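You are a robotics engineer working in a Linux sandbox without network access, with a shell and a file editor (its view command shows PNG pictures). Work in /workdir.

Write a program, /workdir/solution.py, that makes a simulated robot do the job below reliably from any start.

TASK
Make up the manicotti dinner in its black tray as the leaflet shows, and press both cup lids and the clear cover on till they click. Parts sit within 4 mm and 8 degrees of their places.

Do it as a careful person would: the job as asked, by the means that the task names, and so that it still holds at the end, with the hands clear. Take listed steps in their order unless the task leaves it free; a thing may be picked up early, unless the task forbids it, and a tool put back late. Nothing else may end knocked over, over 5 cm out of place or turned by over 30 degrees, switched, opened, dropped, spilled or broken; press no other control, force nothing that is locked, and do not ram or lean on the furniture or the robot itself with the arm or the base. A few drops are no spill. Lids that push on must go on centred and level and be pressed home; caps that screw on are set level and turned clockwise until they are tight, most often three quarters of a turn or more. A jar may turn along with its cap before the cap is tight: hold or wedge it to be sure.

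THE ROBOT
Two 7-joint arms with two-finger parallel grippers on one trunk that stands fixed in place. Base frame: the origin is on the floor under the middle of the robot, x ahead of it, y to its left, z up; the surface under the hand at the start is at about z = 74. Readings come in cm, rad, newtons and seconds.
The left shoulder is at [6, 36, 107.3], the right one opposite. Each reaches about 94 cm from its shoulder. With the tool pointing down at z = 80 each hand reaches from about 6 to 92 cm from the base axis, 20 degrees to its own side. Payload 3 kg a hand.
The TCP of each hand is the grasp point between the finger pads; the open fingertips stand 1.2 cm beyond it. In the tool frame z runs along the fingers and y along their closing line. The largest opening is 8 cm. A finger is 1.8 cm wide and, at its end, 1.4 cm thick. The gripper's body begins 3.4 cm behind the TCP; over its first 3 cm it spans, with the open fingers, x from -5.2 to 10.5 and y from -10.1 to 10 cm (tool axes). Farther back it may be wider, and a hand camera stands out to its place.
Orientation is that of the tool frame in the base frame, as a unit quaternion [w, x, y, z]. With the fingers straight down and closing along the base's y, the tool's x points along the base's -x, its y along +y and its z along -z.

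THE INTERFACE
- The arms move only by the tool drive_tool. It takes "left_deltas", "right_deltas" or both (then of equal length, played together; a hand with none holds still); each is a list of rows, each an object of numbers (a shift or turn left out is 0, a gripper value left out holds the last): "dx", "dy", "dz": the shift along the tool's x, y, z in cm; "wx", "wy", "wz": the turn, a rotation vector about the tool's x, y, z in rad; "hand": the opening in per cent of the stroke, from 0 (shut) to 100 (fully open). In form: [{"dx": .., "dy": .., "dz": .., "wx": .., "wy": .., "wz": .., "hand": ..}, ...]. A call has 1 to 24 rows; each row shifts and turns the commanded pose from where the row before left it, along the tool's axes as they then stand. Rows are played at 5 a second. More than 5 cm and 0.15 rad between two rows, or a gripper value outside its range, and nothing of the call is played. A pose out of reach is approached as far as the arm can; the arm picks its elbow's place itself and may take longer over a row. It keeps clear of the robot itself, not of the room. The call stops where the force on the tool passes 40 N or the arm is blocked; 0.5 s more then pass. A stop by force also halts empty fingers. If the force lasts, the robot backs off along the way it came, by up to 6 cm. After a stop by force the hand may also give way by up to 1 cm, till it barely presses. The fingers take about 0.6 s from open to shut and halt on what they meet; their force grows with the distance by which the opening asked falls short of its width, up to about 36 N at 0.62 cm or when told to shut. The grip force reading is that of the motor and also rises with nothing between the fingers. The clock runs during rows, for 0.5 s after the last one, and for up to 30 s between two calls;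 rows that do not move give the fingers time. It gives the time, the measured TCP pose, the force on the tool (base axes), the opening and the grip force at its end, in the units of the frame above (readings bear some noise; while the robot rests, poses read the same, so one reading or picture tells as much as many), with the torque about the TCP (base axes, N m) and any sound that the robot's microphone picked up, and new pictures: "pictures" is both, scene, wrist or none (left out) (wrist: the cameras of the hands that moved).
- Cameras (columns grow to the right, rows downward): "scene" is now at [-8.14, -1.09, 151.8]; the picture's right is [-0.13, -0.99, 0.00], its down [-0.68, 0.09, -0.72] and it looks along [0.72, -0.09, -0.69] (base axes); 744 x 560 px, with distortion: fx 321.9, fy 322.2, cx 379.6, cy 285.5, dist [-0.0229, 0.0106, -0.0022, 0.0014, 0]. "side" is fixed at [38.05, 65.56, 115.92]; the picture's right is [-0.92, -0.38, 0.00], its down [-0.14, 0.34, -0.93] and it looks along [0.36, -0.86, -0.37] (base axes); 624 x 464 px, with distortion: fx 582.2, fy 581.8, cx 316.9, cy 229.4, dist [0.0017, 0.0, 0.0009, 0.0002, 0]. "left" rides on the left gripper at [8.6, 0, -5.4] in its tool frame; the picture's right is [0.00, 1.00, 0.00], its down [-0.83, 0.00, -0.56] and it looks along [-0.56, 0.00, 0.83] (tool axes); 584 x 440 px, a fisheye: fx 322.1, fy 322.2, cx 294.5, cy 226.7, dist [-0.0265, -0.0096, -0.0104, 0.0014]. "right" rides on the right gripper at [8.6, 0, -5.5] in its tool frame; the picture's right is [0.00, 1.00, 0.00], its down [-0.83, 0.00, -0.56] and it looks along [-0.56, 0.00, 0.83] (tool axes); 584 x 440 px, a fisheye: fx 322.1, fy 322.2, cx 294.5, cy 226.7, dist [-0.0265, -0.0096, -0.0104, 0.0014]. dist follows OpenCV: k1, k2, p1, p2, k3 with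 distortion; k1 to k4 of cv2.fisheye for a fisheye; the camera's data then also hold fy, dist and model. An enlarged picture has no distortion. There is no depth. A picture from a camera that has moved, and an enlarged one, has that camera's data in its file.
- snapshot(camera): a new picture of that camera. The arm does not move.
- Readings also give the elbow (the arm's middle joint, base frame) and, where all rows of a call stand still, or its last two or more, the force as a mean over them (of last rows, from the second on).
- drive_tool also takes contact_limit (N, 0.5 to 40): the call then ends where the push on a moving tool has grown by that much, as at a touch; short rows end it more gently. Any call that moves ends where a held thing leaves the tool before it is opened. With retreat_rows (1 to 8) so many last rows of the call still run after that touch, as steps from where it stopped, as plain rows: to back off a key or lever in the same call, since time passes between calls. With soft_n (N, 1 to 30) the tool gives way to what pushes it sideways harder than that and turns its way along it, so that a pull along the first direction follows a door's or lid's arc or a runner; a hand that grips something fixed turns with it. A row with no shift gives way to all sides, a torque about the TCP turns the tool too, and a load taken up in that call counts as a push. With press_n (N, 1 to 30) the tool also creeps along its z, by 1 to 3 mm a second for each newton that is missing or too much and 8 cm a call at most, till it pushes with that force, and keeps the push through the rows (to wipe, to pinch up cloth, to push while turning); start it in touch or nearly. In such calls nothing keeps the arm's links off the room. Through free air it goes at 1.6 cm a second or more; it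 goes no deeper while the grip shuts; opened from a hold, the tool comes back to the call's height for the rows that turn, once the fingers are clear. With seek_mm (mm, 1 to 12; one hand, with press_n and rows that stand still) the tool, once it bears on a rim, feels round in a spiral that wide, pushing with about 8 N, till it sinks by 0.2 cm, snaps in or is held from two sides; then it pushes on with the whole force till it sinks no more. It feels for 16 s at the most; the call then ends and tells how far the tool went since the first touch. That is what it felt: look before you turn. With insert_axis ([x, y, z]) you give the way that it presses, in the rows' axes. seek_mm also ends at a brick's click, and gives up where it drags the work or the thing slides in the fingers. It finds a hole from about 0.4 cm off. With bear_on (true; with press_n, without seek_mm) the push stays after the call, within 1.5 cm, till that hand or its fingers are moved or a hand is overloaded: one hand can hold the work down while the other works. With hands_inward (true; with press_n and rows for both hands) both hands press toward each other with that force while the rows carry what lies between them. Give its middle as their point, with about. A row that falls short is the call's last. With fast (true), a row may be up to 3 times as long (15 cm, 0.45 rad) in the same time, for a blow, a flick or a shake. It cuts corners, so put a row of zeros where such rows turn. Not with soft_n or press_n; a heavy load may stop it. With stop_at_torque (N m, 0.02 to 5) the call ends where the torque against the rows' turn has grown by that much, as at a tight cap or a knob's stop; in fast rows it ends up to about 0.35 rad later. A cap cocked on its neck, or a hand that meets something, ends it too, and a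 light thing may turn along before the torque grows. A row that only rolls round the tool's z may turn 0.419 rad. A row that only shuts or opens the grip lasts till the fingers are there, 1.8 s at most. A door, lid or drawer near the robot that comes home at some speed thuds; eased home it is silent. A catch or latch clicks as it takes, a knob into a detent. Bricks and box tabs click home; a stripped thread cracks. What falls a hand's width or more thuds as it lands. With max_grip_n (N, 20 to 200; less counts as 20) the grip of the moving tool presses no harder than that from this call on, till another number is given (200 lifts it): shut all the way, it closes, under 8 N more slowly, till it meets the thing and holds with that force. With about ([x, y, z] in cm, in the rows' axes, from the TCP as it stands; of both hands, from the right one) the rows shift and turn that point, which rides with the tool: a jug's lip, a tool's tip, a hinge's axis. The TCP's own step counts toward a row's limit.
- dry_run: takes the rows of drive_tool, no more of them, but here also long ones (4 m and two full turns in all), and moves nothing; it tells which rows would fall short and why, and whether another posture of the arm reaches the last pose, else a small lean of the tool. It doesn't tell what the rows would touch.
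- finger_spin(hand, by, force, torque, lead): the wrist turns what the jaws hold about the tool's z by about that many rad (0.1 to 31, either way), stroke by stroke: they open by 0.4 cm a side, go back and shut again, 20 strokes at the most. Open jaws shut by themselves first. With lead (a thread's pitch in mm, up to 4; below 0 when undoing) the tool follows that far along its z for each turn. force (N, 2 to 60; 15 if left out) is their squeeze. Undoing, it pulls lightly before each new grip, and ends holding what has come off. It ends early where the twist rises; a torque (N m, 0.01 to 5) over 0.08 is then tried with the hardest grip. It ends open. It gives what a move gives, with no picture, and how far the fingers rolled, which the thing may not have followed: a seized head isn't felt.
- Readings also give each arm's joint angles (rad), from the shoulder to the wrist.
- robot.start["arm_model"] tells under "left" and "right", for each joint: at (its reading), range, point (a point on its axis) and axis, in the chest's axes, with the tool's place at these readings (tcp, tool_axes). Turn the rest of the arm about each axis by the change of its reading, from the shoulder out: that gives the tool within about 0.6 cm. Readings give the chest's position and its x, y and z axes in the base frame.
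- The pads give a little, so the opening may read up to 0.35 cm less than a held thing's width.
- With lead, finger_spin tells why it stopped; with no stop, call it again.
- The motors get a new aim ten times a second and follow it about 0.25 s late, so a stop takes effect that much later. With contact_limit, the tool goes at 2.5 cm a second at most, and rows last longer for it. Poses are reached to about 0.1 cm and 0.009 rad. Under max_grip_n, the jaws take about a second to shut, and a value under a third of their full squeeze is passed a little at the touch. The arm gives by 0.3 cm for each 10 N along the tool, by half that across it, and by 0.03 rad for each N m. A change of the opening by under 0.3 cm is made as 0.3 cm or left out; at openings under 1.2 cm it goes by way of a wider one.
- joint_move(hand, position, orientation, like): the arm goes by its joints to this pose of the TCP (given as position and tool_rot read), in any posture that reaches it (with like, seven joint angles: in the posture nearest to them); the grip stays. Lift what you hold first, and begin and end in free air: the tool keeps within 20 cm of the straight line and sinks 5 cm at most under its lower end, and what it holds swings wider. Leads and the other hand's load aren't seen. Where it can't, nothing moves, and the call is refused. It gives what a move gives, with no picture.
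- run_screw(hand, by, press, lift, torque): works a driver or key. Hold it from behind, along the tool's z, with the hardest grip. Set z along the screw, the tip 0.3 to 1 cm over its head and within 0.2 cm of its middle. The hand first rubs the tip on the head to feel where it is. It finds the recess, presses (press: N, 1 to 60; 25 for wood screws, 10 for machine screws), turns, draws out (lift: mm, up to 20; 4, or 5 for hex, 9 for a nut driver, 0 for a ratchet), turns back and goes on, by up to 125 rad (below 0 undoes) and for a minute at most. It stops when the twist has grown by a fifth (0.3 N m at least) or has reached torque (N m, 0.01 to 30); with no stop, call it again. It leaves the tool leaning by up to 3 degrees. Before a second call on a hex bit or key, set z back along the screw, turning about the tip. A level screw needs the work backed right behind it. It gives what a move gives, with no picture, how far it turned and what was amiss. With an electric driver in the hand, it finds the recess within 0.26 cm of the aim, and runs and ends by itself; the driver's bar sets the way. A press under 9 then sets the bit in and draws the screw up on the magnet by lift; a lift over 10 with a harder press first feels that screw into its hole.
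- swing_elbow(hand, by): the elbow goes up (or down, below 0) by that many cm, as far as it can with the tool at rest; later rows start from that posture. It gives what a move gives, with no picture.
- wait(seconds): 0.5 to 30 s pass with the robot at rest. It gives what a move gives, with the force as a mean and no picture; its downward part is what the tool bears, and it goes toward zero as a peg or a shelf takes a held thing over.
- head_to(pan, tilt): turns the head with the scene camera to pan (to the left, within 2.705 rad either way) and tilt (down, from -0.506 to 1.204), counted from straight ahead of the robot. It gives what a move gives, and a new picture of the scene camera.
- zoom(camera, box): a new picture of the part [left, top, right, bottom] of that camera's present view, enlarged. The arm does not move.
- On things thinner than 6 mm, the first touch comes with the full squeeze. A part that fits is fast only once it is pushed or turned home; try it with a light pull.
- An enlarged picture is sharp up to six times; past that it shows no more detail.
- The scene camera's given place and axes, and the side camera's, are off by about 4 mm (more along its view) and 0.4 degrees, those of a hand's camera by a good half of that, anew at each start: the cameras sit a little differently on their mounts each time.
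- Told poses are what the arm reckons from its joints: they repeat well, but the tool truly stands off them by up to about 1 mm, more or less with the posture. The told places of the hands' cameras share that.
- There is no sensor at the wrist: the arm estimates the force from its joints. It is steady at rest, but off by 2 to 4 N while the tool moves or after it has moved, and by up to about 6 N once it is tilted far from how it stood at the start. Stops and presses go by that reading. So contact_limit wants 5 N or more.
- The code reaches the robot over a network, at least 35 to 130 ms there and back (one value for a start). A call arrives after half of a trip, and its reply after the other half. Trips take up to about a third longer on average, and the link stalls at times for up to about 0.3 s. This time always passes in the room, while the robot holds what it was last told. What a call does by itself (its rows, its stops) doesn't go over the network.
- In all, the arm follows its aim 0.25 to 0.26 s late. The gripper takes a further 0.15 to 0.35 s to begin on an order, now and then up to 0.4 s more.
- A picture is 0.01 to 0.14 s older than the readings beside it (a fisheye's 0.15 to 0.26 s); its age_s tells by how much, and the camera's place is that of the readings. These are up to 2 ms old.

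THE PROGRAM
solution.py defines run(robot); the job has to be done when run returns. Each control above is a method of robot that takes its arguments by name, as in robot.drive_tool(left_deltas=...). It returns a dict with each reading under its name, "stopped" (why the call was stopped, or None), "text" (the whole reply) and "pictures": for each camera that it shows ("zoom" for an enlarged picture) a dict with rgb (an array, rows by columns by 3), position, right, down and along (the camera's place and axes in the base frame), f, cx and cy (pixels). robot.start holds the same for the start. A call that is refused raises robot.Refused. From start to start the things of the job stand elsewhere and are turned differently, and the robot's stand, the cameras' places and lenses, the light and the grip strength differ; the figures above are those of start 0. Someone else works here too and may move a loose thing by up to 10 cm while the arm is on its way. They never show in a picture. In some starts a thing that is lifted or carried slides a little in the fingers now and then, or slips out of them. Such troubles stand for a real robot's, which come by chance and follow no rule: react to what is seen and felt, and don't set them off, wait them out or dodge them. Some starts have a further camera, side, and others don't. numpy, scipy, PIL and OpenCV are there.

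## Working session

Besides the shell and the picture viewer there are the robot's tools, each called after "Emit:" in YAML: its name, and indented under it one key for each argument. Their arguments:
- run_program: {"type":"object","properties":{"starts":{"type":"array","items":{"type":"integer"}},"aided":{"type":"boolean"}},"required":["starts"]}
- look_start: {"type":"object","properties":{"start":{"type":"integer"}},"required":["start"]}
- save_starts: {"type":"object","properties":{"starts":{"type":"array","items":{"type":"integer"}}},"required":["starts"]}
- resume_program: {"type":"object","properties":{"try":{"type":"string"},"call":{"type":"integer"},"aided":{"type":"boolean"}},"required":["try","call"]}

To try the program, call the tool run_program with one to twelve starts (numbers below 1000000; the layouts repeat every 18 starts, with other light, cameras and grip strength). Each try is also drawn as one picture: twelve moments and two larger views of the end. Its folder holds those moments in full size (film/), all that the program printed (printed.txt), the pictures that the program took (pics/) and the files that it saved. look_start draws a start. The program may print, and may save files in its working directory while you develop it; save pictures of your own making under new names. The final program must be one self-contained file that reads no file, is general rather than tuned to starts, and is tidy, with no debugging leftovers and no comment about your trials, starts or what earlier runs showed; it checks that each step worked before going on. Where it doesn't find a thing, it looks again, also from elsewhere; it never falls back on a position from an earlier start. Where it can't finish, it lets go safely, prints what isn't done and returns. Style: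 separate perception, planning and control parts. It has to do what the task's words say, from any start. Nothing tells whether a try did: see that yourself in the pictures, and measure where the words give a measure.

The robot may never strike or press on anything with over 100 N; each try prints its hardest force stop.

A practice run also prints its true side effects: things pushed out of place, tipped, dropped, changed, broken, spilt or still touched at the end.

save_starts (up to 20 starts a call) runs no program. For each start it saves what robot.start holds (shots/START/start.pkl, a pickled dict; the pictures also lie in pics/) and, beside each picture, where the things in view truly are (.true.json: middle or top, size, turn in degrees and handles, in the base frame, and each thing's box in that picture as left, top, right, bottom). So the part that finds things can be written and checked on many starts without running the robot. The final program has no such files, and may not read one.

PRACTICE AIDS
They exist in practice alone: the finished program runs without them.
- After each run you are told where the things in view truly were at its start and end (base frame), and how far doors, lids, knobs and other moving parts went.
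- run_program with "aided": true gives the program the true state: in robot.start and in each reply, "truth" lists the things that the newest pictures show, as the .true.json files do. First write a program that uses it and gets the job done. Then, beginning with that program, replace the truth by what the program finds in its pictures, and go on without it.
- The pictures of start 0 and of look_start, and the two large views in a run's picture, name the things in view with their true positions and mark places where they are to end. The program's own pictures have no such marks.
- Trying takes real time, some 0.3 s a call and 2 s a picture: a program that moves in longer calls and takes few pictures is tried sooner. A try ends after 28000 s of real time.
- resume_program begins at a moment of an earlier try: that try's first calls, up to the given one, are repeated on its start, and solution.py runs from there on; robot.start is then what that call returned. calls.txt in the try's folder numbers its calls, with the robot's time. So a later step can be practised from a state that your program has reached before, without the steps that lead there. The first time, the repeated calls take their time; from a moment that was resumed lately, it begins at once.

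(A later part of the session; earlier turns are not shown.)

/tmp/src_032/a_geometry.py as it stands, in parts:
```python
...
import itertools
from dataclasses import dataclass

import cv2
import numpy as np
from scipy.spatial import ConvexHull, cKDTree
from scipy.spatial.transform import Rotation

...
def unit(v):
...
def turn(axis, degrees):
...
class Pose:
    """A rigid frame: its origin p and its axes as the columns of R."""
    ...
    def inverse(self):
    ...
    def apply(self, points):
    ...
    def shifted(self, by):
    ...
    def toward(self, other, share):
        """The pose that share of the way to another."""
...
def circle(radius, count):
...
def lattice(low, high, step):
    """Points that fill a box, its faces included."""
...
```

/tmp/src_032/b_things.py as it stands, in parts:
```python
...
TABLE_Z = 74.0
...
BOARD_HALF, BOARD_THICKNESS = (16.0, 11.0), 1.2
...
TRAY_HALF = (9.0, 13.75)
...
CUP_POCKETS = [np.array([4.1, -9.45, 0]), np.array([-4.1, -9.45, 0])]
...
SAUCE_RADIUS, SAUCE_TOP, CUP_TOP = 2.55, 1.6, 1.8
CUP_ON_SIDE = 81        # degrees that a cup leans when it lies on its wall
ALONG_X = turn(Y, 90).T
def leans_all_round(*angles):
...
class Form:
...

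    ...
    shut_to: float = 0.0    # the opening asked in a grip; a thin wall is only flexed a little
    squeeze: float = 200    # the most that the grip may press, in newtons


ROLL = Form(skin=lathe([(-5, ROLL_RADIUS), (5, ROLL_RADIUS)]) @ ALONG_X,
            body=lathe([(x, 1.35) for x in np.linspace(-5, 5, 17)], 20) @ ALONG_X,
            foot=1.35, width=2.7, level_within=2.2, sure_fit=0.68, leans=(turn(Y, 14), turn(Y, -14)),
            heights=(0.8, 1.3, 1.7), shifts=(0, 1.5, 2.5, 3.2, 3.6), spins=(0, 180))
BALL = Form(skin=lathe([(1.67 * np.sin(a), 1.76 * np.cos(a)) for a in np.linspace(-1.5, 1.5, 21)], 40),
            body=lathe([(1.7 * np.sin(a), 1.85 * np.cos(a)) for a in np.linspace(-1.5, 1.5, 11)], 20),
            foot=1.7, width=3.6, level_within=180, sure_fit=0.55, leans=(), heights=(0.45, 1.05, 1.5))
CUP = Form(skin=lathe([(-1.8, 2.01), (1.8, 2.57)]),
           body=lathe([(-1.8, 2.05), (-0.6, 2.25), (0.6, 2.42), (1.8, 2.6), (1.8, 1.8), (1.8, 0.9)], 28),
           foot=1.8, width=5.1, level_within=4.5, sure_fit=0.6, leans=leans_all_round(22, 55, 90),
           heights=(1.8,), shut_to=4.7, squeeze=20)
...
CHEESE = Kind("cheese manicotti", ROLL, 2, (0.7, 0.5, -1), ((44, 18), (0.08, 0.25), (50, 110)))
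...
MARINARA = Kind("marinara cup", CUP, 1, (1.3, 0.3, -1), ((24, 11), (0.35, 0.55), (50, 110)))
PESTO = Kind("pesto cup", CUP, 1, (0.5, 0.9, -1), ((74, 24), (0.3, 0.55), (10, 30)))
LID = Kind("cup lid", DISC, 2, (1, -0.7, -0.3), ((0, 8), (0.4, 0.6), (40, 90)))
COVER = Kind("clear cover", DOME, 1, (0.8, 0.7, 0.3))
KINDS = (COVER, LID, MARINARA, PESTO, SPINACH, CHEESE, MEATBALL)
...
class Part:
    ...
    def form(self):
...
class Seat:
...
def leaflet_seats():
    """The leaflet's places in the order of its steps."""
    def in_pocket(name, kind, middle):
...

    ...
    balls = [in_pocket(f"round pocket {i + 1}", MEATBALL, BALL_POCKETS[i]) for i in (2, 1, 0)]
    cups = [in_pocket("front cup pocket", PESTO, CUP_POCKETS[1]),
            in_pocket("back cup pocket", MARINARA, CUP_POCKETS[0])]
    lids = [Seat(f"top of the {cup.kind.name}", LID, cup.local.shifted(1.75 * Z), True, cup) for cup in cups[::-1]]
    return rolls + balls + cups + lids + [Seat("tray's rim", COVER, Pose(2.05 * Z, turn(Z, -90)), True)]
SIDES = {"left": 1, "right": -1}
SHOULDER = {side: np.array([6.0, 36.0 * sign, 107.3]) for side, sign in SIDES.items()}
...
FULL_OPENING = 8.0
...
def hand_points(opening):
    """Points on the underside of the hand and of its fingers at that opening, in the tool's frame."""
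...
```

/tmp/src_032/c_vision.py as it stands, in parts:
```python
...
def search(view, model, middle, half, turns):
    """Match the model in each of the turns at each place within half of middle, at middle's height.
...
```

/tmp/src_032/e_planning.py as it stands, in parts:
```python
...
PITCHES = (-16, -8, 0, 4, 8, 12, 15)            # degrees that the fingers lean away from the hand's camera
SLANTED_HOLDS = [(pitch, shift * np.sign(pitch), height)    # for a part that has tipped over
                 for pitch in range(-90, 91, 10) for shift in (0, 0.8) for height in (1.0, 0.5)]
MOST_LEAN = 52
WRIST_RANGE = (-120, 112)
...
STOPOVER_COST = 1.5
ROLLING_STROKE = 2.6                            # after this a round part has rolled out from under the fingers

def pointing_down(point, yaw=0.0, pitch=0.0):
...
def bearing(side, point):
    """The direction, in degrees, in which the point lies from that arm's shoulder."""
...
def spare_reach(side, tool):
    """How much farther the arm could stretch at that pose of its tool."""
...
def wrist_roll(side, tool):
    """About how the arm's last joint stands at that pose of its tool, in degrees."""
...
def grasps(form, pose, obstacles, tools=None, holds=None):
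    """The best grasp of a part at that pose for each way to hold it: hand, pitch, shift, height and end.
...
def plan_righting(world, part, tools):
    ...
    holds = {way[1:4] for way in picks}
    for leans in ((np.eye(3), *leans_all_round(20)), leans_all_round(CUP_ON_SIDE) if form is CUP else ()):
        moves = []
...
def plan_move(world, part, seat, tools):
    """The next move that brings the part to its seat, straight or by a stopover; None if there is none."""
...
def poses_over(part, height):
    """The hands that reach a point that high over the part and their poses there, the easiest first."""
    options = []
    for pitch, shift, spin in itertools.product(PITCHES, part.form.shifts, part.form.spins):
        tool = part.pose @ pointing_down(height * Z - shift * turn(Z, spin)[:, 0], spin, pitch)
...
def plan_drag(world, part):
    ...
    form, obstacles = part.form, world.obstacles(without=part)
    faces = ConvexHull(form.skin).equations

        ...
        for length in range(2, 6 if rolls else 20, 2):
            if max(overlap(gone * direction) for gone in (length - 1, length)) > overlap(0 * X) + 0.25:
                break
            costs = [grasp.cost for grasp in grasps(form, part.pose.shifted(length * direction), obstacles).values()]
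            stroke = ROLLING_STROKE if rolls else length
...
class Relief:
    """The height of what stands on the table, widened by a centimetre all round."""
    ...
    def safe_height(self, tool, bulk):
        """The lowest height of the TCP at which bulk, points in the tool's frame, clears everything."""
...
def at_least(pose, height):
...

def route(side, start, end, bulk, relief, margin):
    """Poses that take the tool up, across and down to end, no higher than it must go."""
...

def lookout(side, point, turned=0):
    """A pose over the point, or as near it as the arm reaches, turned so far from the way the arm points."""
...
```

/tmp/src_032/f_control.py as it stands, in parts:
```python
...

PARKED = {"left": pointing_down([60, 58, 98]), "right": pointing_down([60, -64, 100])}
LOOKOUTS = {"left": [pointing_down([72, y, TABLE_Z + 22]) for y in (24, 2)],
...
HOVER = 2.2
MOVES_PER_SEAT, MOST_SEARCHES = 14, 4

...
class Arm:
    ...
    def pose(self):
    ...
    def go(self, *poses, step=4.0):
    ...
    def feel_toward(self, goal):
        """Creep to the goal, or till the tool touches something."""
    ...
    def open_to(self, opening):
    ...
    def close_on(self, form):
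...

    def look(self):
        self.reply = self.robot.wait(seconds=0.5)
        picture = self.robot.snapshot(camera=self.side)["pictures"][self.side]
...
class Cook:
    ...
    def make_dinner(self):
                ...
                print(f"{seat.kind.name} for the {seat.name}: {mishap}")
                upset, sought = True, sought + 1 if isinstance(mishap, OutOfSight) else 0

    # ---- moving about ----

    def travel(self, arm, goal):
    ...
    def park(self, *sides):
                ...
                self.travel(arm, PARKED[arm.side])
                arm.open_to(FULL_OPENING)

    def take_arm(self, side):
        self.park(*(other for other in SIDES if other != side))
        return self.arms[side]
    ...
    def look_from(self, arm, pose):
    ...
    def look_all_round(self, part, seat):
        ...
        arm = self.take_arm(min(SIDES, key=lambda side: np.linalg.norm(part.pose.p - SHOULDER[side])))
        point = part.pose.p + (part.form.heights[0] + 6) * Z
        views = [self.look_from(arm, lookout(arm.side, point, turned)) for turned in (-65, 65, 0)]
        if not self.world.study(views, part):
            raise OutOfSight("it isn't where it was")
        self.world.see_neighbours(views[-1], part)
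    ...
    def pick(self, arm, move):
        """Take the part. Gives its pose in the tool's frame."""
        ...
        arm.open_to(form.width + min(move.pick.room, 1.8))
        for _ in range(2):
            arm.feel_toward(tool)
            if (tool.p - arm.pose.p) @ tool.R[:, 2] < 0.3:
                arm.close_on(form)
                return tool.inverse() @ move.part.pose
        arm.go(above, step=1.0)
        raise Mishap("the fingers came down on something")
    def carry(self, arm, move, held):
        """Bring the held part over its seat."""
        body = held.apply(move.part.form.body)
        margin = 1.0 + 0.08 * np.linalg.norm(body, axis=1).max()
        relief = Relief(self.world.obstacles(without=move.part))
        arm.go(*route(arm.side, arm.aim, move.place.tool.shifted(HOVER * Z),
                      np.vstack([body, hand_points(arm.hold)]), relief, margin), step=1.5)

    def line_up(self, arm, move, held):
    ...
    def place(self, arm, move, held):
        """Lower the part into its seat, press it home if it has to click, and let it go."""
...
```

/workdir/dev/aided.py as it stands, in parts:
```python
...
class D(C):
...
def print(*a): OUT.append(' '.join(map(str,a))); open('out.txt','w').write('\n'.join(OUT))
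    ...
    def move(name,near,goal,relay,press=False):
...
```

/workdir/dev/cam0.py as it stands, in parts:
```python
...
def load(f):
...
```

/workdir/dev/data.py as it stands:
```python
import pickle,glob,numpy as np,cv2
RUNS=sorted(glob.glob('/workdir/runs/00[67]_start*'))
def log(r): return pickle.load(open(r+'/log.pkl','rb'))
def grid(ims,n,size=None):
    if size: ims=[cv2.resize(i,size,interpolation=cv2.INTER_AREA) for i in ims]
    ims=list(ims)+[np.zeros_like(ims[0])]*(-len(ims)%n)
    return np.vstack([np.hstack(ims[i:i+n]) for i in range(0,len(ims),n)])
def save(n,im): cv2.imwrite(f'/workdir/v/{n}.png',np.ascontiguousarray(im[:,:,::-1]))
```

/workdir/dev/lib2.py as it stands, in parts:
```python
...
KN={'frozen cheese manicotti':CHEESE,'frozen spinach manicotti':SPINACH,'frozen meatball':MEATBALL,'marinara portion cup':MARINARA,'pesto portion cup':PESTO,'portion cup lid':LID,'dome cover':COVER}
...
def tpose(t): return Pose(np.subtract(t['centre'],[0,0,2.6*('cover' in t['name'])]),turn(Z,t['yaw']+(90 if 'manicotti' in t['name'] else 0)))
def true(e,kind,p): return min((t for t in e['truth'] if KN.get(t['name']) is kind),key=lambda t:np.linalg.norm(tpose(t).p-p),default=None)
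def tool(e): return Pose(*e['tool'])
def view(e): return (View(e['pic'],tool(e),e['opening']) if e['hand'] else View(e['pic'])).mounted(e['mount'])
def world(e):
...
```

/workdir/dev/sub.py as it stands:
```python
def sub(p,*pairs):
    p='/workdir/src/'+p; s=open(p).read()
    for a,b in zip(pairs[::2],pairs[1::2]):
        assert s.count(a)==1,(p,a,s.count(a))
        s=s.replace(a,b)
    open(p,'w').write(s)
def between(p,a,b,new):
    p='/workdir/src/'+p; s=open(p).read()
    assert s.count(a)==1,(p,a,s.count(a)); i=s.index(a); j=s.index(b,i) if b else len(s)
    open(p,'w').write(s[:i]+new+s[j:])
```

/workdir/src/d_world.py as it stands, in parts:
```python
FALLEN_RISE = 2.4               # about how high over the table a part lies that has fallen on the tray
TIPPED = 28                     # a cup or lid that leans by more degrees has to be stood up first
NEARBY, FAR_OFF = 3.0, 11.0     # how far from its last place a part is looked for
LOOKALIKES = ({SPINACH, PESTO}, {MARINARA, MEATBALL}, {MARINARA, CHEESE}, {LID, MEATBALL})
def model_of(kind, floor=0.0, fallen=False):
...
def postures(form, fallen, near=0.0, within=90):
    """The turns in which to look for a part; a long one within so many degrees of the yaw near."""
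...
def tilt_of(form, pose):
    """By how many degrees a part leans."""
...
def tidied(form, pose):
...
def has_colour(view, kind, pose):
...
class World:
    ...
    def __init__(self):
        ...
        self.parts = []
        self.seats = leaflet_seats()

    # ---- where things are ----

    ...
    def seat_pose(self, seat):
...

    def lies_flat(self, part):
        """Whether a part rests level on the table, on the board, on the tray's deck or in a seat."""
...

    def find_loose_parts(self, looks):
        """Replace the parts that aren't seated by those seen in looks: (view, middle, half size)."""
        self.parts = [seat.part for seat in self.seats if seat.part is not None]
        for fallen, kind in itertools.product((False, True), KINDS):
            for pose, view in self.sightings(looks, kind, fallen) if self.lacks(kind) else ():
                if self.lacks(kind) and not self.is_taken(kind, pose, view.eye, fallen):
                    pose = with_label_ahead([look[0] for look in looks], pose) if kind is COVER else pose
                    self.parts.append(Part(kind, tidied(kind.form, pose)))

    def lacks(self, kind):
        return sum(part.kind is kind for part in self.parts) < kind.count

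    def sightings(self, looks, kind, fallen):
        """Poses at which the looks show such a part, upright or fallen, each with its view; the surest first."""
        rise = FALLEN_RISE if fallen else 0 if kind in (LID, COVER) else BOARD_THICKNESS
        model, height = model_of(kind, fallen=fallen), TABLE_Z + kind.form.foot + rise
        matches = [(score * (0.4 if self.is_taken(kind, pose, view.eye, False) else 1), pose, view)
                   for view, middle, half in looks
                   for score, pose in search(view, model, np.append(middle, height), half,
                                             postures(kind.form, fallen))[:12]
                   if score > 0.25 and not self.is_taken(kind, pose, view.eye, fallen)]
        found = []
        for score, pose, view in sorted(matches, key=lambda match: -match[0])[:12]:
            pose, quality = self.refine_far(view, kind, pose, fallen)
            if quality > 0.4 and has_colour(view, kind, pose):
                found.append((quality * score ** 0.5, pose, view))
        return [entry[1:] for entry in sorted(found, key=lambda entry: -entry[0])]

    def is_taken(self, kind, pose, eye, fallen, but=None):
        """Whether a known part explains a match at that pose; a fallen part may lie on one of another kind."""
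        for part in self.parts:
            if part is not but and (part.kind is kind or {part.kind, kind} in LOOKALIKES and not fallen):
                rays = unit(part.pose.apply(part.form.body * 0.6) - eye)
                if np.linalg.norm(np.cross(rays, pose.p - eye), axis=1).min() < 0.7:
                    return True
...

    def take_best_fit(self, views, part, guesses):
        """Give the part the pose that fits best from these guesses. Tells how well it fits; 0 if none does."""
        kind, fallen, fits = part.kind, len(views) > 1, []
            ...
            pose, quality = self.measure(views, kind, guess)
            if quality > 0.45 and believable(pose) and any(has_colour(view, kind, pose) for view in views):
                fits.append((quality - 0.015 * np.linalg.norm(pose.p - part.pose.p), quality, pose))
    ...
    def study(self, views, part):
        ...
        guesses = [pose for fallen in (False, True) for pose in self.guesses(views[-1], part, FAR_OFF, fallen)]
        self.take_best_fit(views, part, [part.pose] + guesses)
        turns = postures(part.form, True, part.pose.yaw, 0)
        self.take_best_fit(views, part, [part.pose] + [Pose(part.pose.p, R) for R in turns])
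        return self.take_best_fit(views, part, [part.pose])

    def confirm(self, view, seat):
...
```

View /tmp/c1.png

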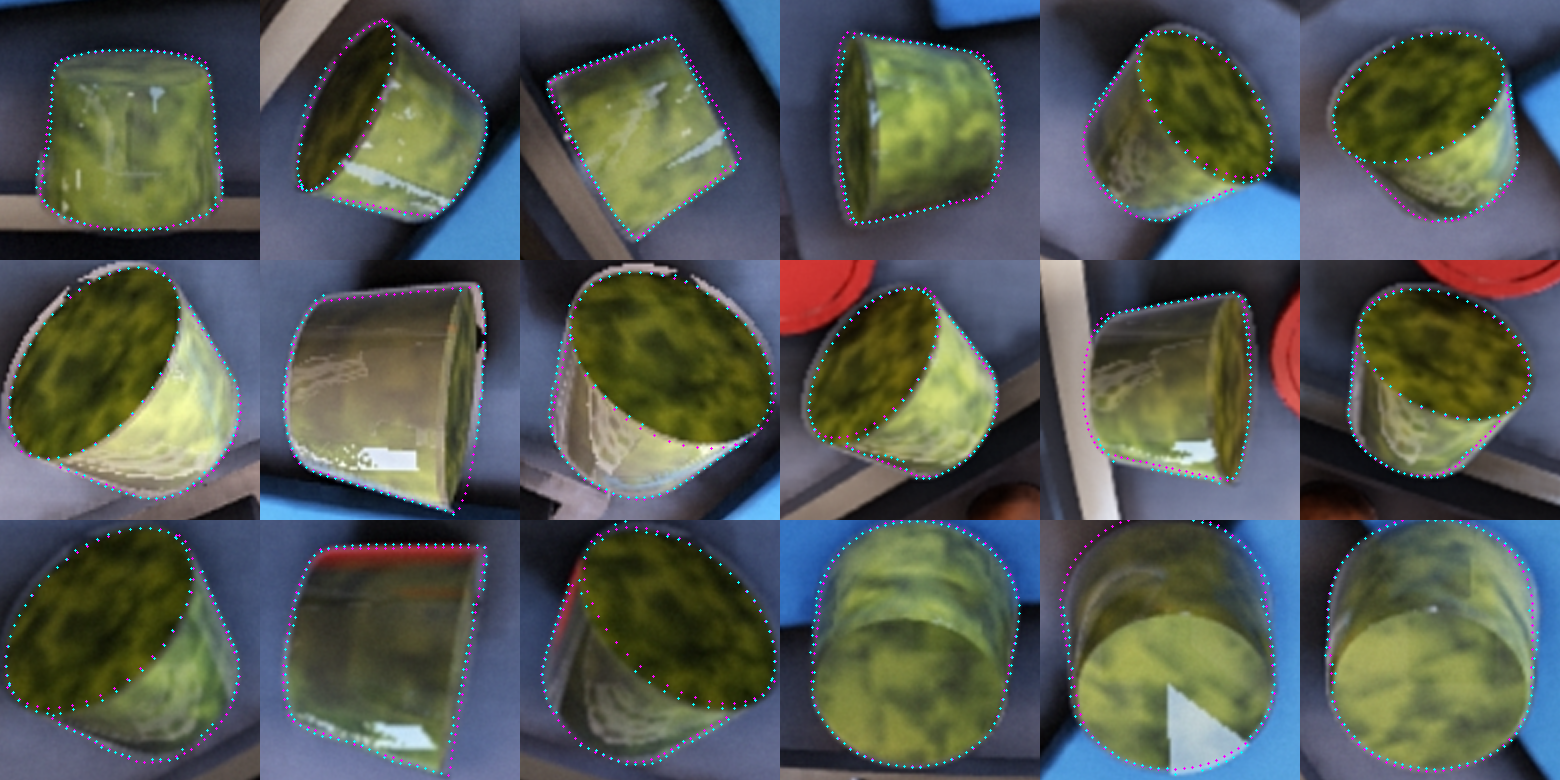

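```bash
cd /workdir && python - <<'E'
exec(open('dev/sub.py').read())
sub('b_things.py',"leans=leans_all_round(22, 55, 90),","leans=(*leans_all_round(22, 55, 90, 135), turn(X, 180)),")
sub('d_world.py','''    def take_best_fit(self, views, part, guesses):
        """Give the part the pose that fits best from these guesses. Tells how well it fits; 0 if none does."""''',
'''    def take_best_fit(self, views, part, guesses, least=FAIR_FIT):
        """Give the part the pose that fits best from these guesses. Tells how well it fits; 0 if none does."""''',
"if quality > 0.45 and believable(pose)","if quality > least and believable(pose)",
'''        self.take_best_fit(views, part, [part.pose] + guesses)
        turns = postures(part.form, True, part.pose.yaw, 0)
        self.take_best_fit(views, part, [part.pose] + [Pose(part.pose.p, R) for R in turns])
''','''        quality = self.take_best_fit(views, part, [part.pose] + guesses, ROUGH_FIT)
        for _ in range(1 if quality > FAIR_FIT else 2):
            turns = postures(part.form, True, part.pose.yaw, 0)
            self.take_best_fit(views, part, [part.pose] + [Pose(part.pose.p, R) for R in turns], ROUGH_FIT)
''',
"NEARBY, FAR_OFF = 3.0, 11.0 ","ROUGH_FIT, FAIR_FIT = 0.2, 0.45  # shares of an outline found: enough to go on from, enough to believe\nNEARBY, FAR_OFF = 3.0, 11.0 ")
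E
cat > dev/reg_far2.py <<'E'
exec(open('/workdir/dev/lib2.py').read())
C=pickle.load(open('/workdir/dev/cases.pkl','rb'))['far']; bad=0
for k,c in C.items():
    if sys.argv[1:] and not any(a in '%s:%d'%k for a in sys.argv[1:]): continue
    e=c['es'][-1]; W=world(e); t0=time.time(); W.find_loose_parts([(view(x),*x['region']) for x in c['es']]); msg=[]
    for kind in KINDS:
        if W.lacks(kind): msg.append('LACKS '+kind.name)
        for p in W.loose(kind):
            t=true(c,kind,p.pose.p)
            if t is None: continue
            d=np.linalg.norm(p.pose.p-tpose(t).p)
            if d>0.6: msg.append('%s %s %.1f tilt %.0f/%d'%('FALSE' if d>4.5 else '',kind.name,d,tilt_of(p.form,p.pose),t['tilt']))
    if msg: print('%s:%d'%k,'%.1fs'%(time.time()-t0),'; '.join(msg),flush=True)
E
export OPENBLAS_NUM_THREADS=1; (timeout 500 python dev/reg_far2.py > /tmp/far.txt &) ; timeout 400 python dev/reg_study.py 025 026 032_start44 034 033_start39:53; sleep 20; cat /tmp/far.txt
```

```text
ok  025_start36:6 pesto cup off 2.1 q 0.62 err 0.29 tilt 78/81 1.9s
ok  026_start28:6 pesto cup off 1.1 q 0.68 err 0.07 tilt 101/101 2.5s
ok  026_start28:11 pesto cup off 0.0 q 0.64 err 0.22 tilt 80/81 1.9s
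ok  032_start44:58 spinach manicotti off 0.2 q 0.72 err 0.09 tilt 0/0 2.2s
ok  032_start44:105 pesto cup off 5.4 q 0.82 err 0.09 tilt 0/0 2.0s
ok  033_start39:53 cheese manicotti off 16.2 q 0.00 err 7.95 tilt 3/0 2.2s
ok  034_start23:66 pesto cup off 2.1 q 0.67 err 0.26 tilt 81/82 3.1s
ok  034_start23:77 pesto cup off 2.1 q 0.58 err 0.21 tilt 78/81 3.2s
ok  034_start23:117 pesto cup off 0.5 q 0.62 err 0.19 tilt 78/81 2.2s
ok  034_start23:129 pesto cup off 1.0 q 0.68 err 0.10 tilt 176/180 3.4s
ok  034_start23:137 pesto cup off 0.4 q 0.70 err 0.09 tilt 176/180 3.1s
ok  034_start28:62 pesto cup off 26.5 q 0.00 err 26.26 tilt 94/81 3.5s
BAD 034_start28:69 pesto cup off 27.8 q 0.48 err 25.92 tilt 96/81 3.1s
ok  034_start28:80 pesto cup off 26.2 q 0.00 err 26.01 tilt 163/81 3.5s
ok  034_start28:91 pesto cup off 25.0 q 0.00 err 20.73 tilt 79/81 3.5s
ok  034_start28:102 pesto cup off 2.6 q 0.61 err 0.19 tilt 83/81 2.8s
ok  034_start36:58 pesto cup off 1.9 q 0.83 err 0.07 tilt 80/80 2.0s
ok  034_start36:70 pesto cup off 1.7 q 0.72 err 0.06 tilt 81/81 3.2s
ok  034_start36:114 pesto cup off 0.7 q 0.72 err 0.05 tilt 81/81 3.2s
ok  034_start36:125 pesto cup off 2.9 q 0.70 err 0.08 tilt 82/82 3.0s
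ok  034_start39:63 pesto cup off 2.4 q 0.69 err 0.23 tilt 82/80 3.0s
ok  034_start39:81 pesto cup off 0.8 q 0.69 err 0.14 tilt 80/80 3.4s
ok  034_start41:67 pesto cup off 1.9 q 0.80 err 0.16 tilt 25/24 2.4s
ok  034_start43:67 pesto cup off 1.5 q 0.60 err 0.10 tilt 81/81 3.2s
ok  034_start43:79 pesto cup off 1.4 q 0.58 err 0.14 tilt 81/81 3.2s
032_start41:132 1.9s  clear cover 2.2 tilt 0/8
033_start39:50 2.8s FALSE cheese manicotti 16.2 tilt 0/0
034_start23:63 2.7s  pesto cup 2.6 tilt 131/82
034_start23:74 2.7s  pesto cup 2.9 tilt 127/81
034_start23:125 2.0s  pesto cup 1.5 tilt 0/180
034_start28:59 2.7s FALSE pesto cup 26.6 tilt 88/81
034_start36:55 2.6s FALSE pesto cup 22.9 tilt 80/80
034_start36:66 2.1s  pesto cup 2.5 tilt 0/81
034_start36:122 2.6s  pesto cup 3.2 tilt 128/82
034_start39:60 2.8s  pesto cup 3.1 tilt 152/80
034_start41:63 2.1s  pesto cup 2.5 tilt 0/24
```

```bash
cd /workdir && cat > /tmp/c5.py <<'E'
exec(open('/workdir/dev/lib2.py').read())
C=pickle.load(open('/workdir/dev/cases.pkl','rb'))['far']
for k,kind in [(('034_start28',59),PESTO),(('034_start36',55),PESTO),(('034_start39',60),PESTO),(('034_start23',63),PESTO),(('033_start39',50),CHEESE)]:
    c=C[k]; e=c['es'][-1]; W=world(e); looks=[(view(x),*x['region']) for x in c['es']]; W.find_loose_parts(looks); W.parts=[p for p in W.parts if p not in W.loose(kind)]
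    T=[t for t in c['truth'] if KN.get(t['name']) is kind]; print(k,[t['centre'] for t in T])
    for fallen in (False,True):
        rise = FALLEN_RISE if fallen else BOARD_THICKNESS
        model, height = model_of(kind, fallen=fallen), TABLE_Z + kind.form.foot + rise; out=[]
        for v,m,h in looks:
            for score,pose in search(v,model,np.append(m,height),h,postures(kind.form,fallen))[:12]:
                if score>0.25 and not W.is_taken(kind,pose,v.eye,fallen):
                    p,q=W.refine_far(v,kind,pose,fallen); out.append((score,'   fallen %d score %.2f like %d q %.2f col %d %s'%(fallen,score,W.is_taken(kind,pose,v.eye,False),q,has_colour(v,kind,p),p.p)))
        for o in sorted(out)[::-1][:5]: print(o[1])
E
OPENBLAS_NUM_THREADS=1 timeout 500 python /tmp/c5.py
```

```text
('034_start28', 59) [[58.3, 0.8, 76.3]]
   fallen 0 score 0.80 like 0 q 0.36 col 1 [55.89  1.39 75.8 ]
   fallen 0 score 0.79 like 0 q 0.34 col 1 [55.91  1.43 75.8 ]
   fallen 1 score 0.79 like 0 q 0.33 col 1 [56.    1.08 77.71]
   fallen 1 score 0.78 like 0 q 0.37 col 1 [55.67  0.73 78.49]
   fallen 1 score 0.55 like 1 q 0.31 col 1 [ 80.31 -17.66  78.4 ]
   fallen 1 score 0.54 like 1 q 0.34 col 1 [80.08 -8.61 78.39]
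   fallen 1 score 0.53 like 1 q 0.42 col 1 [ 76.99 -17.95  78.72]
('034_start36', 55) [[62.4, -1.7, 76.3]]
   fallen 1 score 0.62 like 0 q 0.40 col 1 [60.57 -1.87 78.35]
   fallen 1 score 0.54 like 1 q 0.47 col 1 [ 79.89 -16.35  78.01]
   fallen 1 score 0.53 like 1 q 0.32 col 1 [ 76.88 -16.38  78.17]
   fallen 1 score 0.53 like 1 q 0.33 col 1 [80.07 -8.63 78.37]
   fallen 1 score 0.51 like 1 q 0.46 col 1 [77.15 -8.66 78.38]
('034_start39', 60) [[64.6, -9.8, 76.3]]
   fallen 0 score 0.74 like 0 q 0.27 col 1 [62.27 -9.79 75.8 ]
   fallen 1 score 0.80 like 0 q 0.70 col 1 [62.48 -9.61 78.52]
   fallen 1 score 0.56 like 1 q 0.31 col 1 [ 80.04 -17.7   78.45]
   fallen 1 score 0.54 like 1 q 0.36 col 1 [ 76.85 -17.8   78.41]
   fallen 1 score 0.52 like 1 q 0.34 col 1 [80.06 -8.76 78.34]
   fallen 1 score 0.49 like 1 q 0.32 col 1 [77.02 -8.73 78.29]
('034_start23', 63) [[62.2, -6.3, 76.3]]
   fallen 0 score 0.78 like 0 q 0.39 col 1 [59.83 -6.22 75.8 ]
   fallen 1 score 0.78 like 0 q 0.60 col 1 [60.05 -6.25 77.84]
   fallen 1 score 0.55 like 1 q 0.40 col 1 [ 80.27 -17.65  78.37]
   fallen 1 score 0.53 like 1 q 0.40 col 1 [80.3  -8.61 78.29]
   fallen 1 score 0.51 like 1 q 0.41 col 1 [ 77.02 -17.82  78.4 ]
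   fallen 1 score 0.51 like 1 q 0.39 col 1 [77.11 -8.61 78.33]
('033_start39', 50) [[80.4, 2.3, 75.8], [80.0, -12.9, 75.8]]
   fallen 0 score 0.68 like 0 q 0.86 col 0 [ 80.04 -17.58  75.74]
   fallen 0 score 0.65 like 0 q 0.38 col 1 [81.13  1.39 75.35]
   fallen 0 score 0.63 like 0 q 0.36 col 1 [81.12  1.4  75.35]
   fallen 0 score 0.55 like 0 q 0.83 col 0 [79.98 -8.36 75.73]
   fallen 0 score 0.34 like 0 q 0.37 col 1 [ 75.65 -16.55  76.54]
   fallen 1 score 0.67 like 0 q 0.71 col 0 [ 78.9  -17.14  77.78]
   fallen 1 score 0.66 like 0 q 0.34 col 1 [77.76  1.3  77.38]
   fallen 1 score 0.65 like 0 q 0.66 col 1 [79.75  1.96 77.47]
   fallen 1 score 0.64 like 0 q 0.81 col 1 [78.41  2.1  77.49]
   fallen 1 score 0.63 like 0 q 0.52 col 1 [77.1   2.18 77.8 ]
```

```bash
cd /workdir && python - <<'E'
exec(open('dev/sub.py').read())
between('d_world.py','    def find_loose_parts(self','    def is_taken(','''    def find_loose_parts(self, looks):
        """Replace the parts that aren't seated by those seen in looks: (view, middle, half size)."""
        self.parts = [seat.part for seat in self.seats if seat.part is not None]
        for (ways, least), kind in itertools.product((([False], 0.5), ([False, True], 0.0)), KINDS):
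            found = [entry for fallen in ways if self.lacks(kind) for entry in self.sightings(looks, kind, fallen)]
            for merit, pose, eye, fallen in sorted(found, key=lambda entry: -entry[0]):
                if merit > least and self.lacks(kind) and not self.is_taken(kind, pose, eye, fallen):
                    pose = with_label_ahead([look[0] for look in looks], pose) if kind is COVER else pose
                    self.parts.append(Part(kind, tidied(kind.form, pose)))

    def lacks(self, kind):
        return sum(part.kind is kind for part in self.parts) < kind.count

    def sightings(self, looks, kind, fallen):
        """Where the looks show such a part, upright or fallen, as (merit, pose, camera's place, fallen)."""
        rise = FALLEN_RISE if fallen else 0 if kind in (LID, COVER) else BOARD_THICKNESS
        model, height = model_of(kind, fallen=fallen), TABLE_Z + kind.form.foot + rise
        matches = [(score ** 0.5 * self.credit(kind, pose, view.eye), pose, view) for view, middle, half in looks
                   for score, pose in search(view, model, np.append(middle, height), half,
                                             postures(kind.form, fallen))[:12]
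                   if score > 0.25 and not self.is_taken(kind, pose, view.eye, fallen)]
        found = []
        for score, pose, view in sorted(matches, key=lambda match: -match[0])[:12]:
            pose, quality = self.refine_far(view, kind, pose, fallen)
            if quality > (ROUGH_FIT if fallen else FAIR_FIT) and has_colour(view, kind, pose):
                found.append((score * quality * (0.75 if fallen else 1), pose, view.eye, fallen))
        return found

    def credit(self, kind, pose, eye):
        """Less than 1 for a match on a part of a like colour, or at a place that was searched in vain."""
        in_vain = sum(np.linalg.norm(np.cross(unit(point - eye), pose.p - eye)) < NEARBY for point in self.in_vain)
        return 0.4 ** (in_vain + self.is_taken(kind, pose, eye, False))

''')
sub('d_world.py','''        self.seats = leaflet_seats()
''','''        self.seats = leaflet_seats()
        self.in_vain = []       # where the part that is sought now was thought to be, and wasn't
''')
sub('b_things.py','''    squeeze: float = 200    # the most that the grip may press, in newtons
''','''    squeeze: float = 200    # the most that the grip may press, in newtons

    @cached_property
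    def faces(self):
        return ConvexHull(self.skin).equations

    def overlap(self, pose, points):
        """How deep the deepest of the points lies inside a part at that pose."""
        local = pose.inverse().apply(points)
        local = local[(np.abs(local) < np.abs(self.skin).max(0)).all(1)]
        return np.max(-(local @ self.faces[:, :3].T + self.faces[:, 3]).max(1), initial=0.0)
''')
sub('a_geometry.py','from dataclasses import dataclass\n','from dataclasses import dataclass\nfrom functools import cached_property\n')
between('e_planning.py','    faces = ConvexHull(form.skin)','    options = []\n    for direction','')
sub('e_planning.py','''            if max(overlap(gone * direction) for gone in (length - 1, length)) > overlap(0 * X) + 0.25:
                break
''','''            poses = [part.pose.shifted(gone * direction) for gone in (length - 1, length)]
            if max(form.overlap(pose, obstacles) for pose in poses) > form.overlap(part.pose, obstacles) + 0.25:
                break
''','grasps(form, part.pose.shifted(length * direction), obstacles)','grasps(form, poses[-1], obstacles)')
E
cat > /tmp/c6.py <<'E'
exec(open('/workdir/dev/lib2.py').read())
C=pickle.load(open('/workdir/dev/cases.pkl','rb'))['study']
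for k in [('034_start28',62),('034_start28',69),('034_start28',80),('034_start28',91),('026_start28',6),('033_start39',53),('027_start35',6)]:
    c=C[k]; e=c['es'][-1]; W=world(e); part=W.parts[c['part']]; part.pose=Pose(*c['before'])
    q=W.study([view(x) for x in c['es']],part)
    print(k,q,part.pose.p,[round(part.form.overlap(part.pose,o.pose.apply(o.form.body)),2) for o in W.parts if o is not part])
E
export OPENBLAS_NUM_THREADS=1; (timeout 500 python dev/reg_far2.py > /tmp/far.txt &) ; timeout 300 python /tmp/c6.py; sleep 60; cat /tmp/far.txt
```

```text
('034_start28', 62) 0 [ 77.13 -17.34  78.7 ] [np.float64(0.78), np.float64(0.0), np.float64(0.0), np.float64(0.0), np.float64(0.0), np.float64(0.0), np.float64(0.0), np.float64(0.0), np.float64(0.0), np.float64(0.0), np.float64(0.0)]
('034_start28', 69) 0.4842105263157895 [ 77.09 -16.89  73.89] [np.float64(1.67), np.float64(0.0), np.float64(0.0), np.float64(0.0), np.float64(0.0), np.float64(0.0), np.float64(0.0), np.float64(0.0), np.float64(0.0), np.float64(0.0), np.float64(0.0)]
('034_start28', 80) 0 [ 77.52 -16.64  78.07] [np.float64(0.85), np.float64(0.0), np.float64(0.0), np.float64(0.0), np.float64(0.0), np.float64(0.0), np.float64(0.0), np.float64(0.0), np.float64(0.0), np.float64(0.0), np.float64(0.0)]
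('034_start28', 91) 0 [76.6  -8.08 80.31] [np.float64(0.0), np.float64(0.0), np.float64(0.0), np.float64(0.0), np.float64(0.0), np.float64(0.0), np.float64(0.0), np.float64(0.0), np.float64(0.0), np.float64(0.0), np.float64(0.0)]
('026_start28', 6) 0.684 [ 74.51 -22.76  77.33] [np.float64(0.0), np.float64(0.0), np.float64(0.0), np.float64(0.0), np.float64(0.0), np.float64(0.0), np.float64(0.0), np.float64(0.0), np.float64(0.0), np.float64(0.0), np.float64(0.0)]
('033_start39', 53) 0 [ 73.61 -15.82  79.51] [np.float64(0.0), np.float64(0.0), np.float64(0.0), np.float64(0.0), np.float64(0.0), np.float64(0.0), np.float64(0.0), np.float64(0.0), np.float64(0.0), np.float64(0.0), np.float64(0.0)]
('027_start35', 6) 0.8 [ 71.42 -24.74  77.79] [np.float64(0.0), np.float64(0.0), np.float64(0.0), np.float64(0.0), np.float64(0.0), np.float64(0.0), np.float64(0.0), np.float64(0.42), np.float64(0.0), np.float64(0.0), np.float64(0.0)]
032_start41:132 13.5s  clear cover 2.2 tilt 0/8
033_start39:50 4.6s  cheese manicotti 2.6 tilt 2/33
```

```bash
cd /workdir && python - <<'E'
exec(open('dev/sub.py').read())
sub('d_world.py','''        return self.take_best_fit(views, part, [part.pose])
''','''        quality = self.take_best_fit(views, part, [part.pose])
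        return quality if self.is_possible(part) else 0
''','''    def lies_flat(self''','''    def is_possible(self, part):
        """Whether the part, as measured, keeps out of what lies under it and of the seated parts."""
        seated = [seat.part for seat in self.seats if seat.part is not None and part.kind is not COVER]
        return not (self.is_sunk(part.form, part.pose.shifted(0.5 * Z))
                    or any(part.form.overlap(part.pose, other.pose.apply(other.form.body)) > 0.7 for other in seated))

    def lies_flat(self''')
E
sleep 45; cat /tmp/far.txt; pgrep -f reg_far2
```

```text
032_start41:132 13.5s  clear cover 2.2 tilt 0/8
033_start39:50 4.6s  cheese manicotti 2.6 tilt 2/33
034_start23:63 2.8s  pesto cup 2.6 tilt 131/82
034_start23:74 2.8s  pesto cup 2.9 tilt 127/81
034_start23:125 2.8s  pesto cup 2.0 tilt 85/180
034_start28:59 2.9s  pesto cup 3.4 tilt 48/81
034_start36:55 2.8s  pesto cup 2.8 tilt 145/80
034_start36:66 2.8s  pesto cup 3.1 tilt 155/81
034_start36:122 2.9s  pesto cup 3.2 tilt 128/82
034_start39:60 3.0s  pesto cup 3.1 tilt 152/80
034_start41:63 2.8s  pesto cup 1.0 tilt 27/24
034_start43:59 3.2s LACKS cup lid;  pesto cup 2.9 tilt 132/81
```

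```bash
cd /workdir && grep -n "is_possible\|in_vain\|ROUGH_FIT\|FAIR_FIT\|overlap" src/*.py | cut -c1-170; ls runs | tail -3; ls -la dev/cases.pkl; head -c 300 solution.py; tail -3 solution.py
```

```text
src/b_things.py:63:    def overlap(self, pose, points):
src/d_world.py:5:ROUGH_FIT, FAIR_FIT = 0.2, 0.45  # shares of an outline found: enough to go on from, enough to believe
src/d_world.py:74:        self.in_vain = []       # where the part that is sought now was thought to be, and wasn't
src/d_world.py:121:    def is_possible(self, part):
src/d_world.py:125:                    or any(part.form.overlap(part.pose, other.pose.apply(other.form.body)) > 0.7 for other in seated))
src/d_world.py:202:            if quality > (ROUGH_FIT if fallen else FAIR_FIT) and has_colour(view, kind, pose):
src/d_world.py:208:        in_vain = sum(np.linalg.norm(np.cross(unit(point - eye), pose.p - eye)) < NEARBY for point in self.in_vain)
src/d_world.py:209:        return 0.4 ** (in_vain + self.is_taken(kind, pose, eye, False))
src/d_world.py:280:    def take_best_fit(self, views, part, guesses, least=FAIR_FIT):
src/d_world.py:305:        quality = self.take_best_fit(views, part, [part.pose] + guesses, ROUGH_FIT)
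src/d_world.py:306:        for _ in range(1 if quality > FAIR_FIT else 2):
src/d_world.py:308:            self.take_best_fit(views, part, [part.pose] + [Pose(part.pose.p, R) for R in turns], ROUGH_FIT)
src/d_world.py:310:        return quality if self.is_possible(part) else 0
src/e_planning.py:203:            if max(form.overlap(pose, obstacles) for pose in poses) > form.overlap(part.pose, obstacles) + 0.25:
034_start39
034_start41
034_start43
-rw-r--r-- 1 agent agent 250590507 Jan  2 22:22 dev/cases.pkl
"""Make up the manicotti dinner in its tray and press the lids and the cover on.

Lengths are in cm and poses in the robot's base frame unless a name says otherwise.
The file has five parts: geometry, the things of the job, perception, planning and control.
"""
import copy
import itertools
from data    if seat.clicks: raise Unfinished('practice ends before the lids')
    return _adv(c,seat)
Cook.advance=_advance
```

```bash
cd /workdir && python - <<'E'
exec(open('dev/sub.py').read())
sub('a_geometry.py','from scipy.spatial import ConvexHull, cKDTree\n','from scipy.sparse.csgraph import dijkstra\nfrom scipy.spatial import ConvexHull, cKDTree\n')
sub('b_things.py','''    cups = [in_pocket("front cup pocket", PESTO, CUP_POCKETS[1]),
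            in_pocket("back cup pocket", MARINARA, CUP_POCKETS[0])]
''','''    cups = [in_pocket("back cup pocket", MARINARA, CUP_POCKETS[0]),
            in_pocket("front cup pocket", PESTO, CUP_POCKETS[1])]
''','for cup in cups[::-1]]','for cup in cups]',
"CUP_ON_SIDE = 81        # degrees that a cup leans when it lies on its wall","CUP_ON_SIDE = (81, 105)     # degrees that a cup leans on its wall, and from which it drops on its wall")
sub('e_planning.py','''SLANTED_HOLDS = [(pitch, shift * np.sign(pitch), height)    # for a part that has tipped over
                 for pitch in range(-90, 91, 10) for shift in (0, 0.8) for height in (1.0, 0.5)]
''','''SLANTED_HOLDS = [(pitch, shift * np.sign(pitch), height)    # for a part that has tipped or turned over
                 for pitch in range(-150, 151, 10) for shift in (0, 0.8)
                 for height in ((1.0, 0.5) if abs(pitch) <= 90 else (-0.3, -0.7))]
''','leans_all_round(CUP_ON_SIDE)','leans_all_round(*CUP_ON_SIDE)',
'''ROLLING_STROKE = 2.6 ''','''LANE = 6.5                                      # how far in front of the tray a cup may be carried
ROLLING_STROKE = 2.6 ''')
between('e_planning.py','def route(side','def lookout(','''def midway(side, start, end):
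    """The pose halfway between two, turned the way round that the wrist can go."""
    middle = start.toward(end, 0.5)
    roll = wrist_roll(side, start) - wrist_roll(side, end)
    long_way = abs(roll + SIDES[side] * (bearing(side, start.p) - bearing(side, end.p))) > 180
    return Pose(middle.p, turn(Z, 180 * long_way) @ middle.R)


def route(side, start, end, bulk, relief, margin):
    """Poses that take the tool up, across and down to end, no higher than it must go."""
    ways = []
    for detour in (0, 4, 8):
        corners = [start, midway(side, start, end).shifted(-detour * X), end]
        height = margin + max(relief.safe_height(a.toward(b, share), bulk) for a, b in zip(corners, corners[1:])
                              for share in np.linspace(0, 1, 14))
        ways.append((height + 0.2 * detour, [at_least(pose, height) for pose in corners] + [end]))
    return min(ways, key=lambda way: way[0])[1]


def lowest_track(side, start, end, bulk, relief, front):
    """Points from start to end, behind x = front and in the arm's reach, that keep to low ground."""
    ends = np.array([start.p, end.p]) * [1, 1, 0]
    low, high = ends.min(0) - 3 * Y, ends.max(0) + 3 * Y + 6 * X
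    points = np.vstack([ends, lattice([min(low[0], front), low[1], 0], high, 1.5)])
    stretch = np.linalg.norm((points - SHOULDER[side])[:, :2], axis=1)
    points = points[stretch <= stretch[:2].max() + 0.5]
    heights = np.array([relief.safe_height(Pose(point, start.R), bulk) for point in points])
    tolls = (heights - heights.min() + 1) ** 2 + 4
    steps = cKDTree(points).sparse_distance_matrix(cKDTree(points), 3.4).toarray()
    _, onward = dijkstra(steps * np.maximum.outer(tolls, tolls), indices=1, return_predecessors=True)
    track = [0]
    while onward[track[-1]] >= 0:
        track.append(onward[track[-1]])
    return points[track[:-1] + [1] if len(track) > 1 else [0, 1]]


def low_route(side, start, end, bulk, relief, margin, front):
    """Poses that take a load which mustn't fall far to end, close over the lowest ground there is."""
    track = lowest_track(side, start, end, bulk, relief, front)
    marks = np.append(0, np.cumsum(np.linalg.norm(np.diff(track, axis=0), axis=1)))
    middle, poses = midway(side, start, end), []
    for share in np.linspace(0, 1, 12 + int(marks[-1] / 1.4)):
        turned = start.toward(middle, 2 * share) if share < 0.5 else middle.toward(end, 2 * share - 1)
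        poses.append(Pose([np.interp(share * marks[-1], marks, values) for values in track.T], turned.R))
    points = np.array([pose.p for pose in poses])
    heights = margin + np.array([relief.safe_height(pose, bulk) for pose in poses])
    dips = np.maximum(np.linalg.norm(points[:, None] - points, axis=2) - 1.5, 0)
    return [pose.shifted(height * Z) for pose, height in zip(poses, (heights - dips).max(1))] + [end]


''')
sub('f_control.py','''PARKED = {"left": pointing_down([60, 58, 98]), "right": pointing_down([60, -64, 100])}''',
'''PARKED = {side: pointing_down([60, 58 * sign, 100]) for side, sign in SIDES.items()}''',
'MOVES_PER_SEAT, MOST_SEARCHES = 14, 4','MOVES_PER_SEAT, MOST_SEARCHES = 16, 5',
'''    def look(self):
''','''    def raise_elbow(self):
        """Swing the elbow back up if it has strayed to one side, where it could meet the room."""
        ahead, elbow = (point - SHOULDER[self.side] for point in (self.pose.p, self.reply[f"{self.side}_elbow"]))
        if abs(elbow @ unit(np.cross(Z, ahead))) > 6:
            self.reply = self.robot.swing_elbow(hand=self.side, by=20)

    def look(self):
''','''                arm.open_to(FULL_OPENING)

    def take_arm''','''                arm.open_to(FULL_OPENING)
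                arm.raise_elbow()

    def take_arm''',
'''                upset, sought = True, sought + 1 if isinstance(mishap, OutOfSight) else 0
''','''                upset, sought = True, sought + 1 if isinstance(mishap, OutOfSight) else 0
            if not sought:
                self.world.in_vain.clear()
''',
'''        point = part.pose.p + (part.form.heights[0] + 6) * Z
        views = [self.look_from(arm, lookout(arm.side, point, turned)) for turned in (-65, 65, 0)]
        if not self.world.study(views, part):
''','''        point, height = part.pose.p, part.form.heights[0] + 6 + 2 * (len(self.world.in_vain) % 3)
        views = [self.look_from(arm, lookout(arm.side, point + height * Z, turned)) for turned in (-65, 65, 0)]
        if not self.world.study(views, part):
            self.world.in_vain.append(point)
''',
'''        for _ in range(2):
            arm.feel_toward(tool)
            if (tool.p - arm.pose.p) @ tool.R[:, 2] < 0.3:
                arm.close_on(form)
                return tool.inverse() @ move.part.pose
''','''        for aside, slack in ((0, 0.3), (0, 0.3), (0.17, 0.5), (-0.17, 0.5)):
            if aside:
                short = (tool.p - arm.pose.p) @ tool.R[:, 2]
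                arm.go(arm.aim @ Pose(-0.6 * Z), tool @ Pose([0, aside, -0.6 - short]), step=0.6)
            arm.feel_toward(tool @ Pose(aside * Y))
            if (tool.p - arm.pose.p) @ tool.R[:, 2] < slack:
                arm.close_on(form)
                return tool.inverse() @ move.part.pose
''',
'''        """Bring the held part over its seat."""
        body = held.apply(move.part.form.body)
        margin = 1.0 + 0.08 * np.linalg.norm(body, axis=1).max()
        relief = Relief(self.world.obstacles(without=move.part))
        arm.go(*route(arm.side, arm.aim, move.place.tool.shifted(HOVER * Z),
                      np.vstack([body, hand_points(arm.hold)]), relief, margin), step=1.5)
''','''        """Bring the held part over its seat; a standing cup, which a fall may tip over, on the lowest way."""
        part, body = move.part, held.apply(move.part.form.body)
        trip = (arm.side, arm.aim, move.place.tool.shifted(HOVER * Z), np.vstack([body, hand_points(arm.hold)]),
                Relief(self.world.obstacles(without=part)), 1.0 + 0.08 * np.linalg.norm(body, axis=1).max())
        if part.form is CUP and tilt_of(CUP, part.pose) <= TIPPED:
            arm.go(*low_route(*trip, front=self.world.tray.p[0] - TRAY_HALF[0] - LANE), step=1.5)
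        else:
            arm.go(*route(*trip), step=1.5)
''')
E
cat > /tmp/c7.py <<'E'
exec(open('/workdir/dev/lib2.py').read())
ims=[]
for r in ('033_start23','033_start28','033_start36','033_start43'):
    L=log('/workdir/runs/'+r)
    e=[e for e in L if sum(s is not None for *_,s in e['parts'])==7][0]
    W=world(e); im=np.zeros((560,360,3),np.uint8); px=lambda p:(int((p[0]-52)*9),int((30-p[1])*9))
    for p in W.obstacles(): cv2.circle(im,px(p),1,(int(min(255,60+40*(p[2]-74))),)*3,-1)
    for seat in W.seats[7:9]:
      part=W.loose(seat.kind)[0]
      while seat.part is None:
        m=plan_move(W,part,seat,PARKED); held=m.pick.tool.inverse()@part.pose; body=held.apply(CUP.body); t0=time.time()
        P=low_route(m.side,m.pick.tool,m.place.tool.shifted(HOVER*Z),np.vstack([body,hand_points(5)]),Relief(W.obstacles(without=part)),1.3,W.tray.p[0]-9-LANE)
        print(r,part.kind.name,m.side,m.seat.name,len(P),'%.1fs'%(time.time()-t0),'min reach %.1f'%min(spare_reach(m.side,p) for p in P),' '.join('%.1f'%((p@held).p[2]-75.8) for p in P[::2]))
        for p in P: cv2.circle(im,px(p.p),2,(255,120,0) if part.kind is MARINARA else (0,255,0),-1)
        part.pose=W.seat_pose(m.seat)
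        if m.seat is seat: seat.part=part
    ims.append(im)
cv2.imwrite('/tmp/c1.png',np.hstack(ims)[...,::-1])
E
OPENBLAS_NUM_THREADS=1 timeout 500 python /tmp/c7.py
```

```text
033_start23 marinara cup right back cup pocket 57 0.0s min reach 1.8 2.5 2.5 4.3 6.1 6.1 6.1 6.1 6.1 4.2 2.5 1.8 1.6 2.3 2.3 2.3 2.3 2.3 1.6 1.6 3.2 3.9 3.9 3.9 3.9 3.2 2.5 2.5 2.5 2.6
033_start23 pesto cup right front cup pocket 43 0.0s min reach 2.2 2.5 2.5 2.5 2.5 2.5 2.5 1.9 1.7 2.3 2.3 2.3 2.3 2.3 2.3 1.7 3.4 3.9 3.9 3.9 3.9 3.9 2.6
033_start28 marinara cup right back cup pocket 57 0.0s min reach 2.0 2.5 3.7 3.7 5.3 6.1 5.4 3.4 3.0 3.7 3.9 3.9 2.5 1.3 1.3 1.3 1.3 2.3 2.3 2.3 3.5 3.9 3.9 3.9 3.9 3.2 2.5 2.5 2.5 2.6
033_start28 pesto cup right front cup pocket 40 0.0s min reach 7.1 2.5 2.5 2.5 2.5 2.5 2.5 1.3 1.3 1.3 1.3 1.8 2.3 2.3 2.5 3.9 3.9 3.9 3.9 3.9 3.4
033_start36 marinara cup right back cup pocket 56 0.0s min reach 2.6 2.5 3.7 3.7 3.7 2.5 2.5 2.5 2.5 2.5 2.5 2.5 1.3 1.3 1.3 1.6 2.3 2.3 2.3 2.3 3.9 3.9 3.9 3.9 3.9 2.5 2.5 2.5 2.5
033_start36 pesto cup right front cup pocket 42 0.0s min reach 8.6 2.5 2.5 2.5 2.5 2.5 2.5 1.3 1.3 1.3 1.3 2.3 2.3 2.3 2.3 2.6 3.9 3.9 3.9 3.9 3.9 3.3
033_start43 marinara cup right back cup pocket 59 0.0s min reach 2.5 2.5 2.5 2.5 2.5 2.5 2.5 2.5 2.5 2.5 2.5 2.5 1.3 1.3 1.3 1.3 2.2 2.3 2.3 2.3 2.3 3.4 3.9 3.9 3.9 3.9 3.1 2.5 2.5 2.5 2.6
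033_start43 pesto cup right front cup pocket 44 0.0s min reach 5.6 2.5 2.5 2.5 2.5 2.5 1.9 1.3 1.3 1.3 1.3 1.7 2.3 2.3 2.3 2.3 2.4 3.9 3.9 3.9 3.9 3.9 3.4
```

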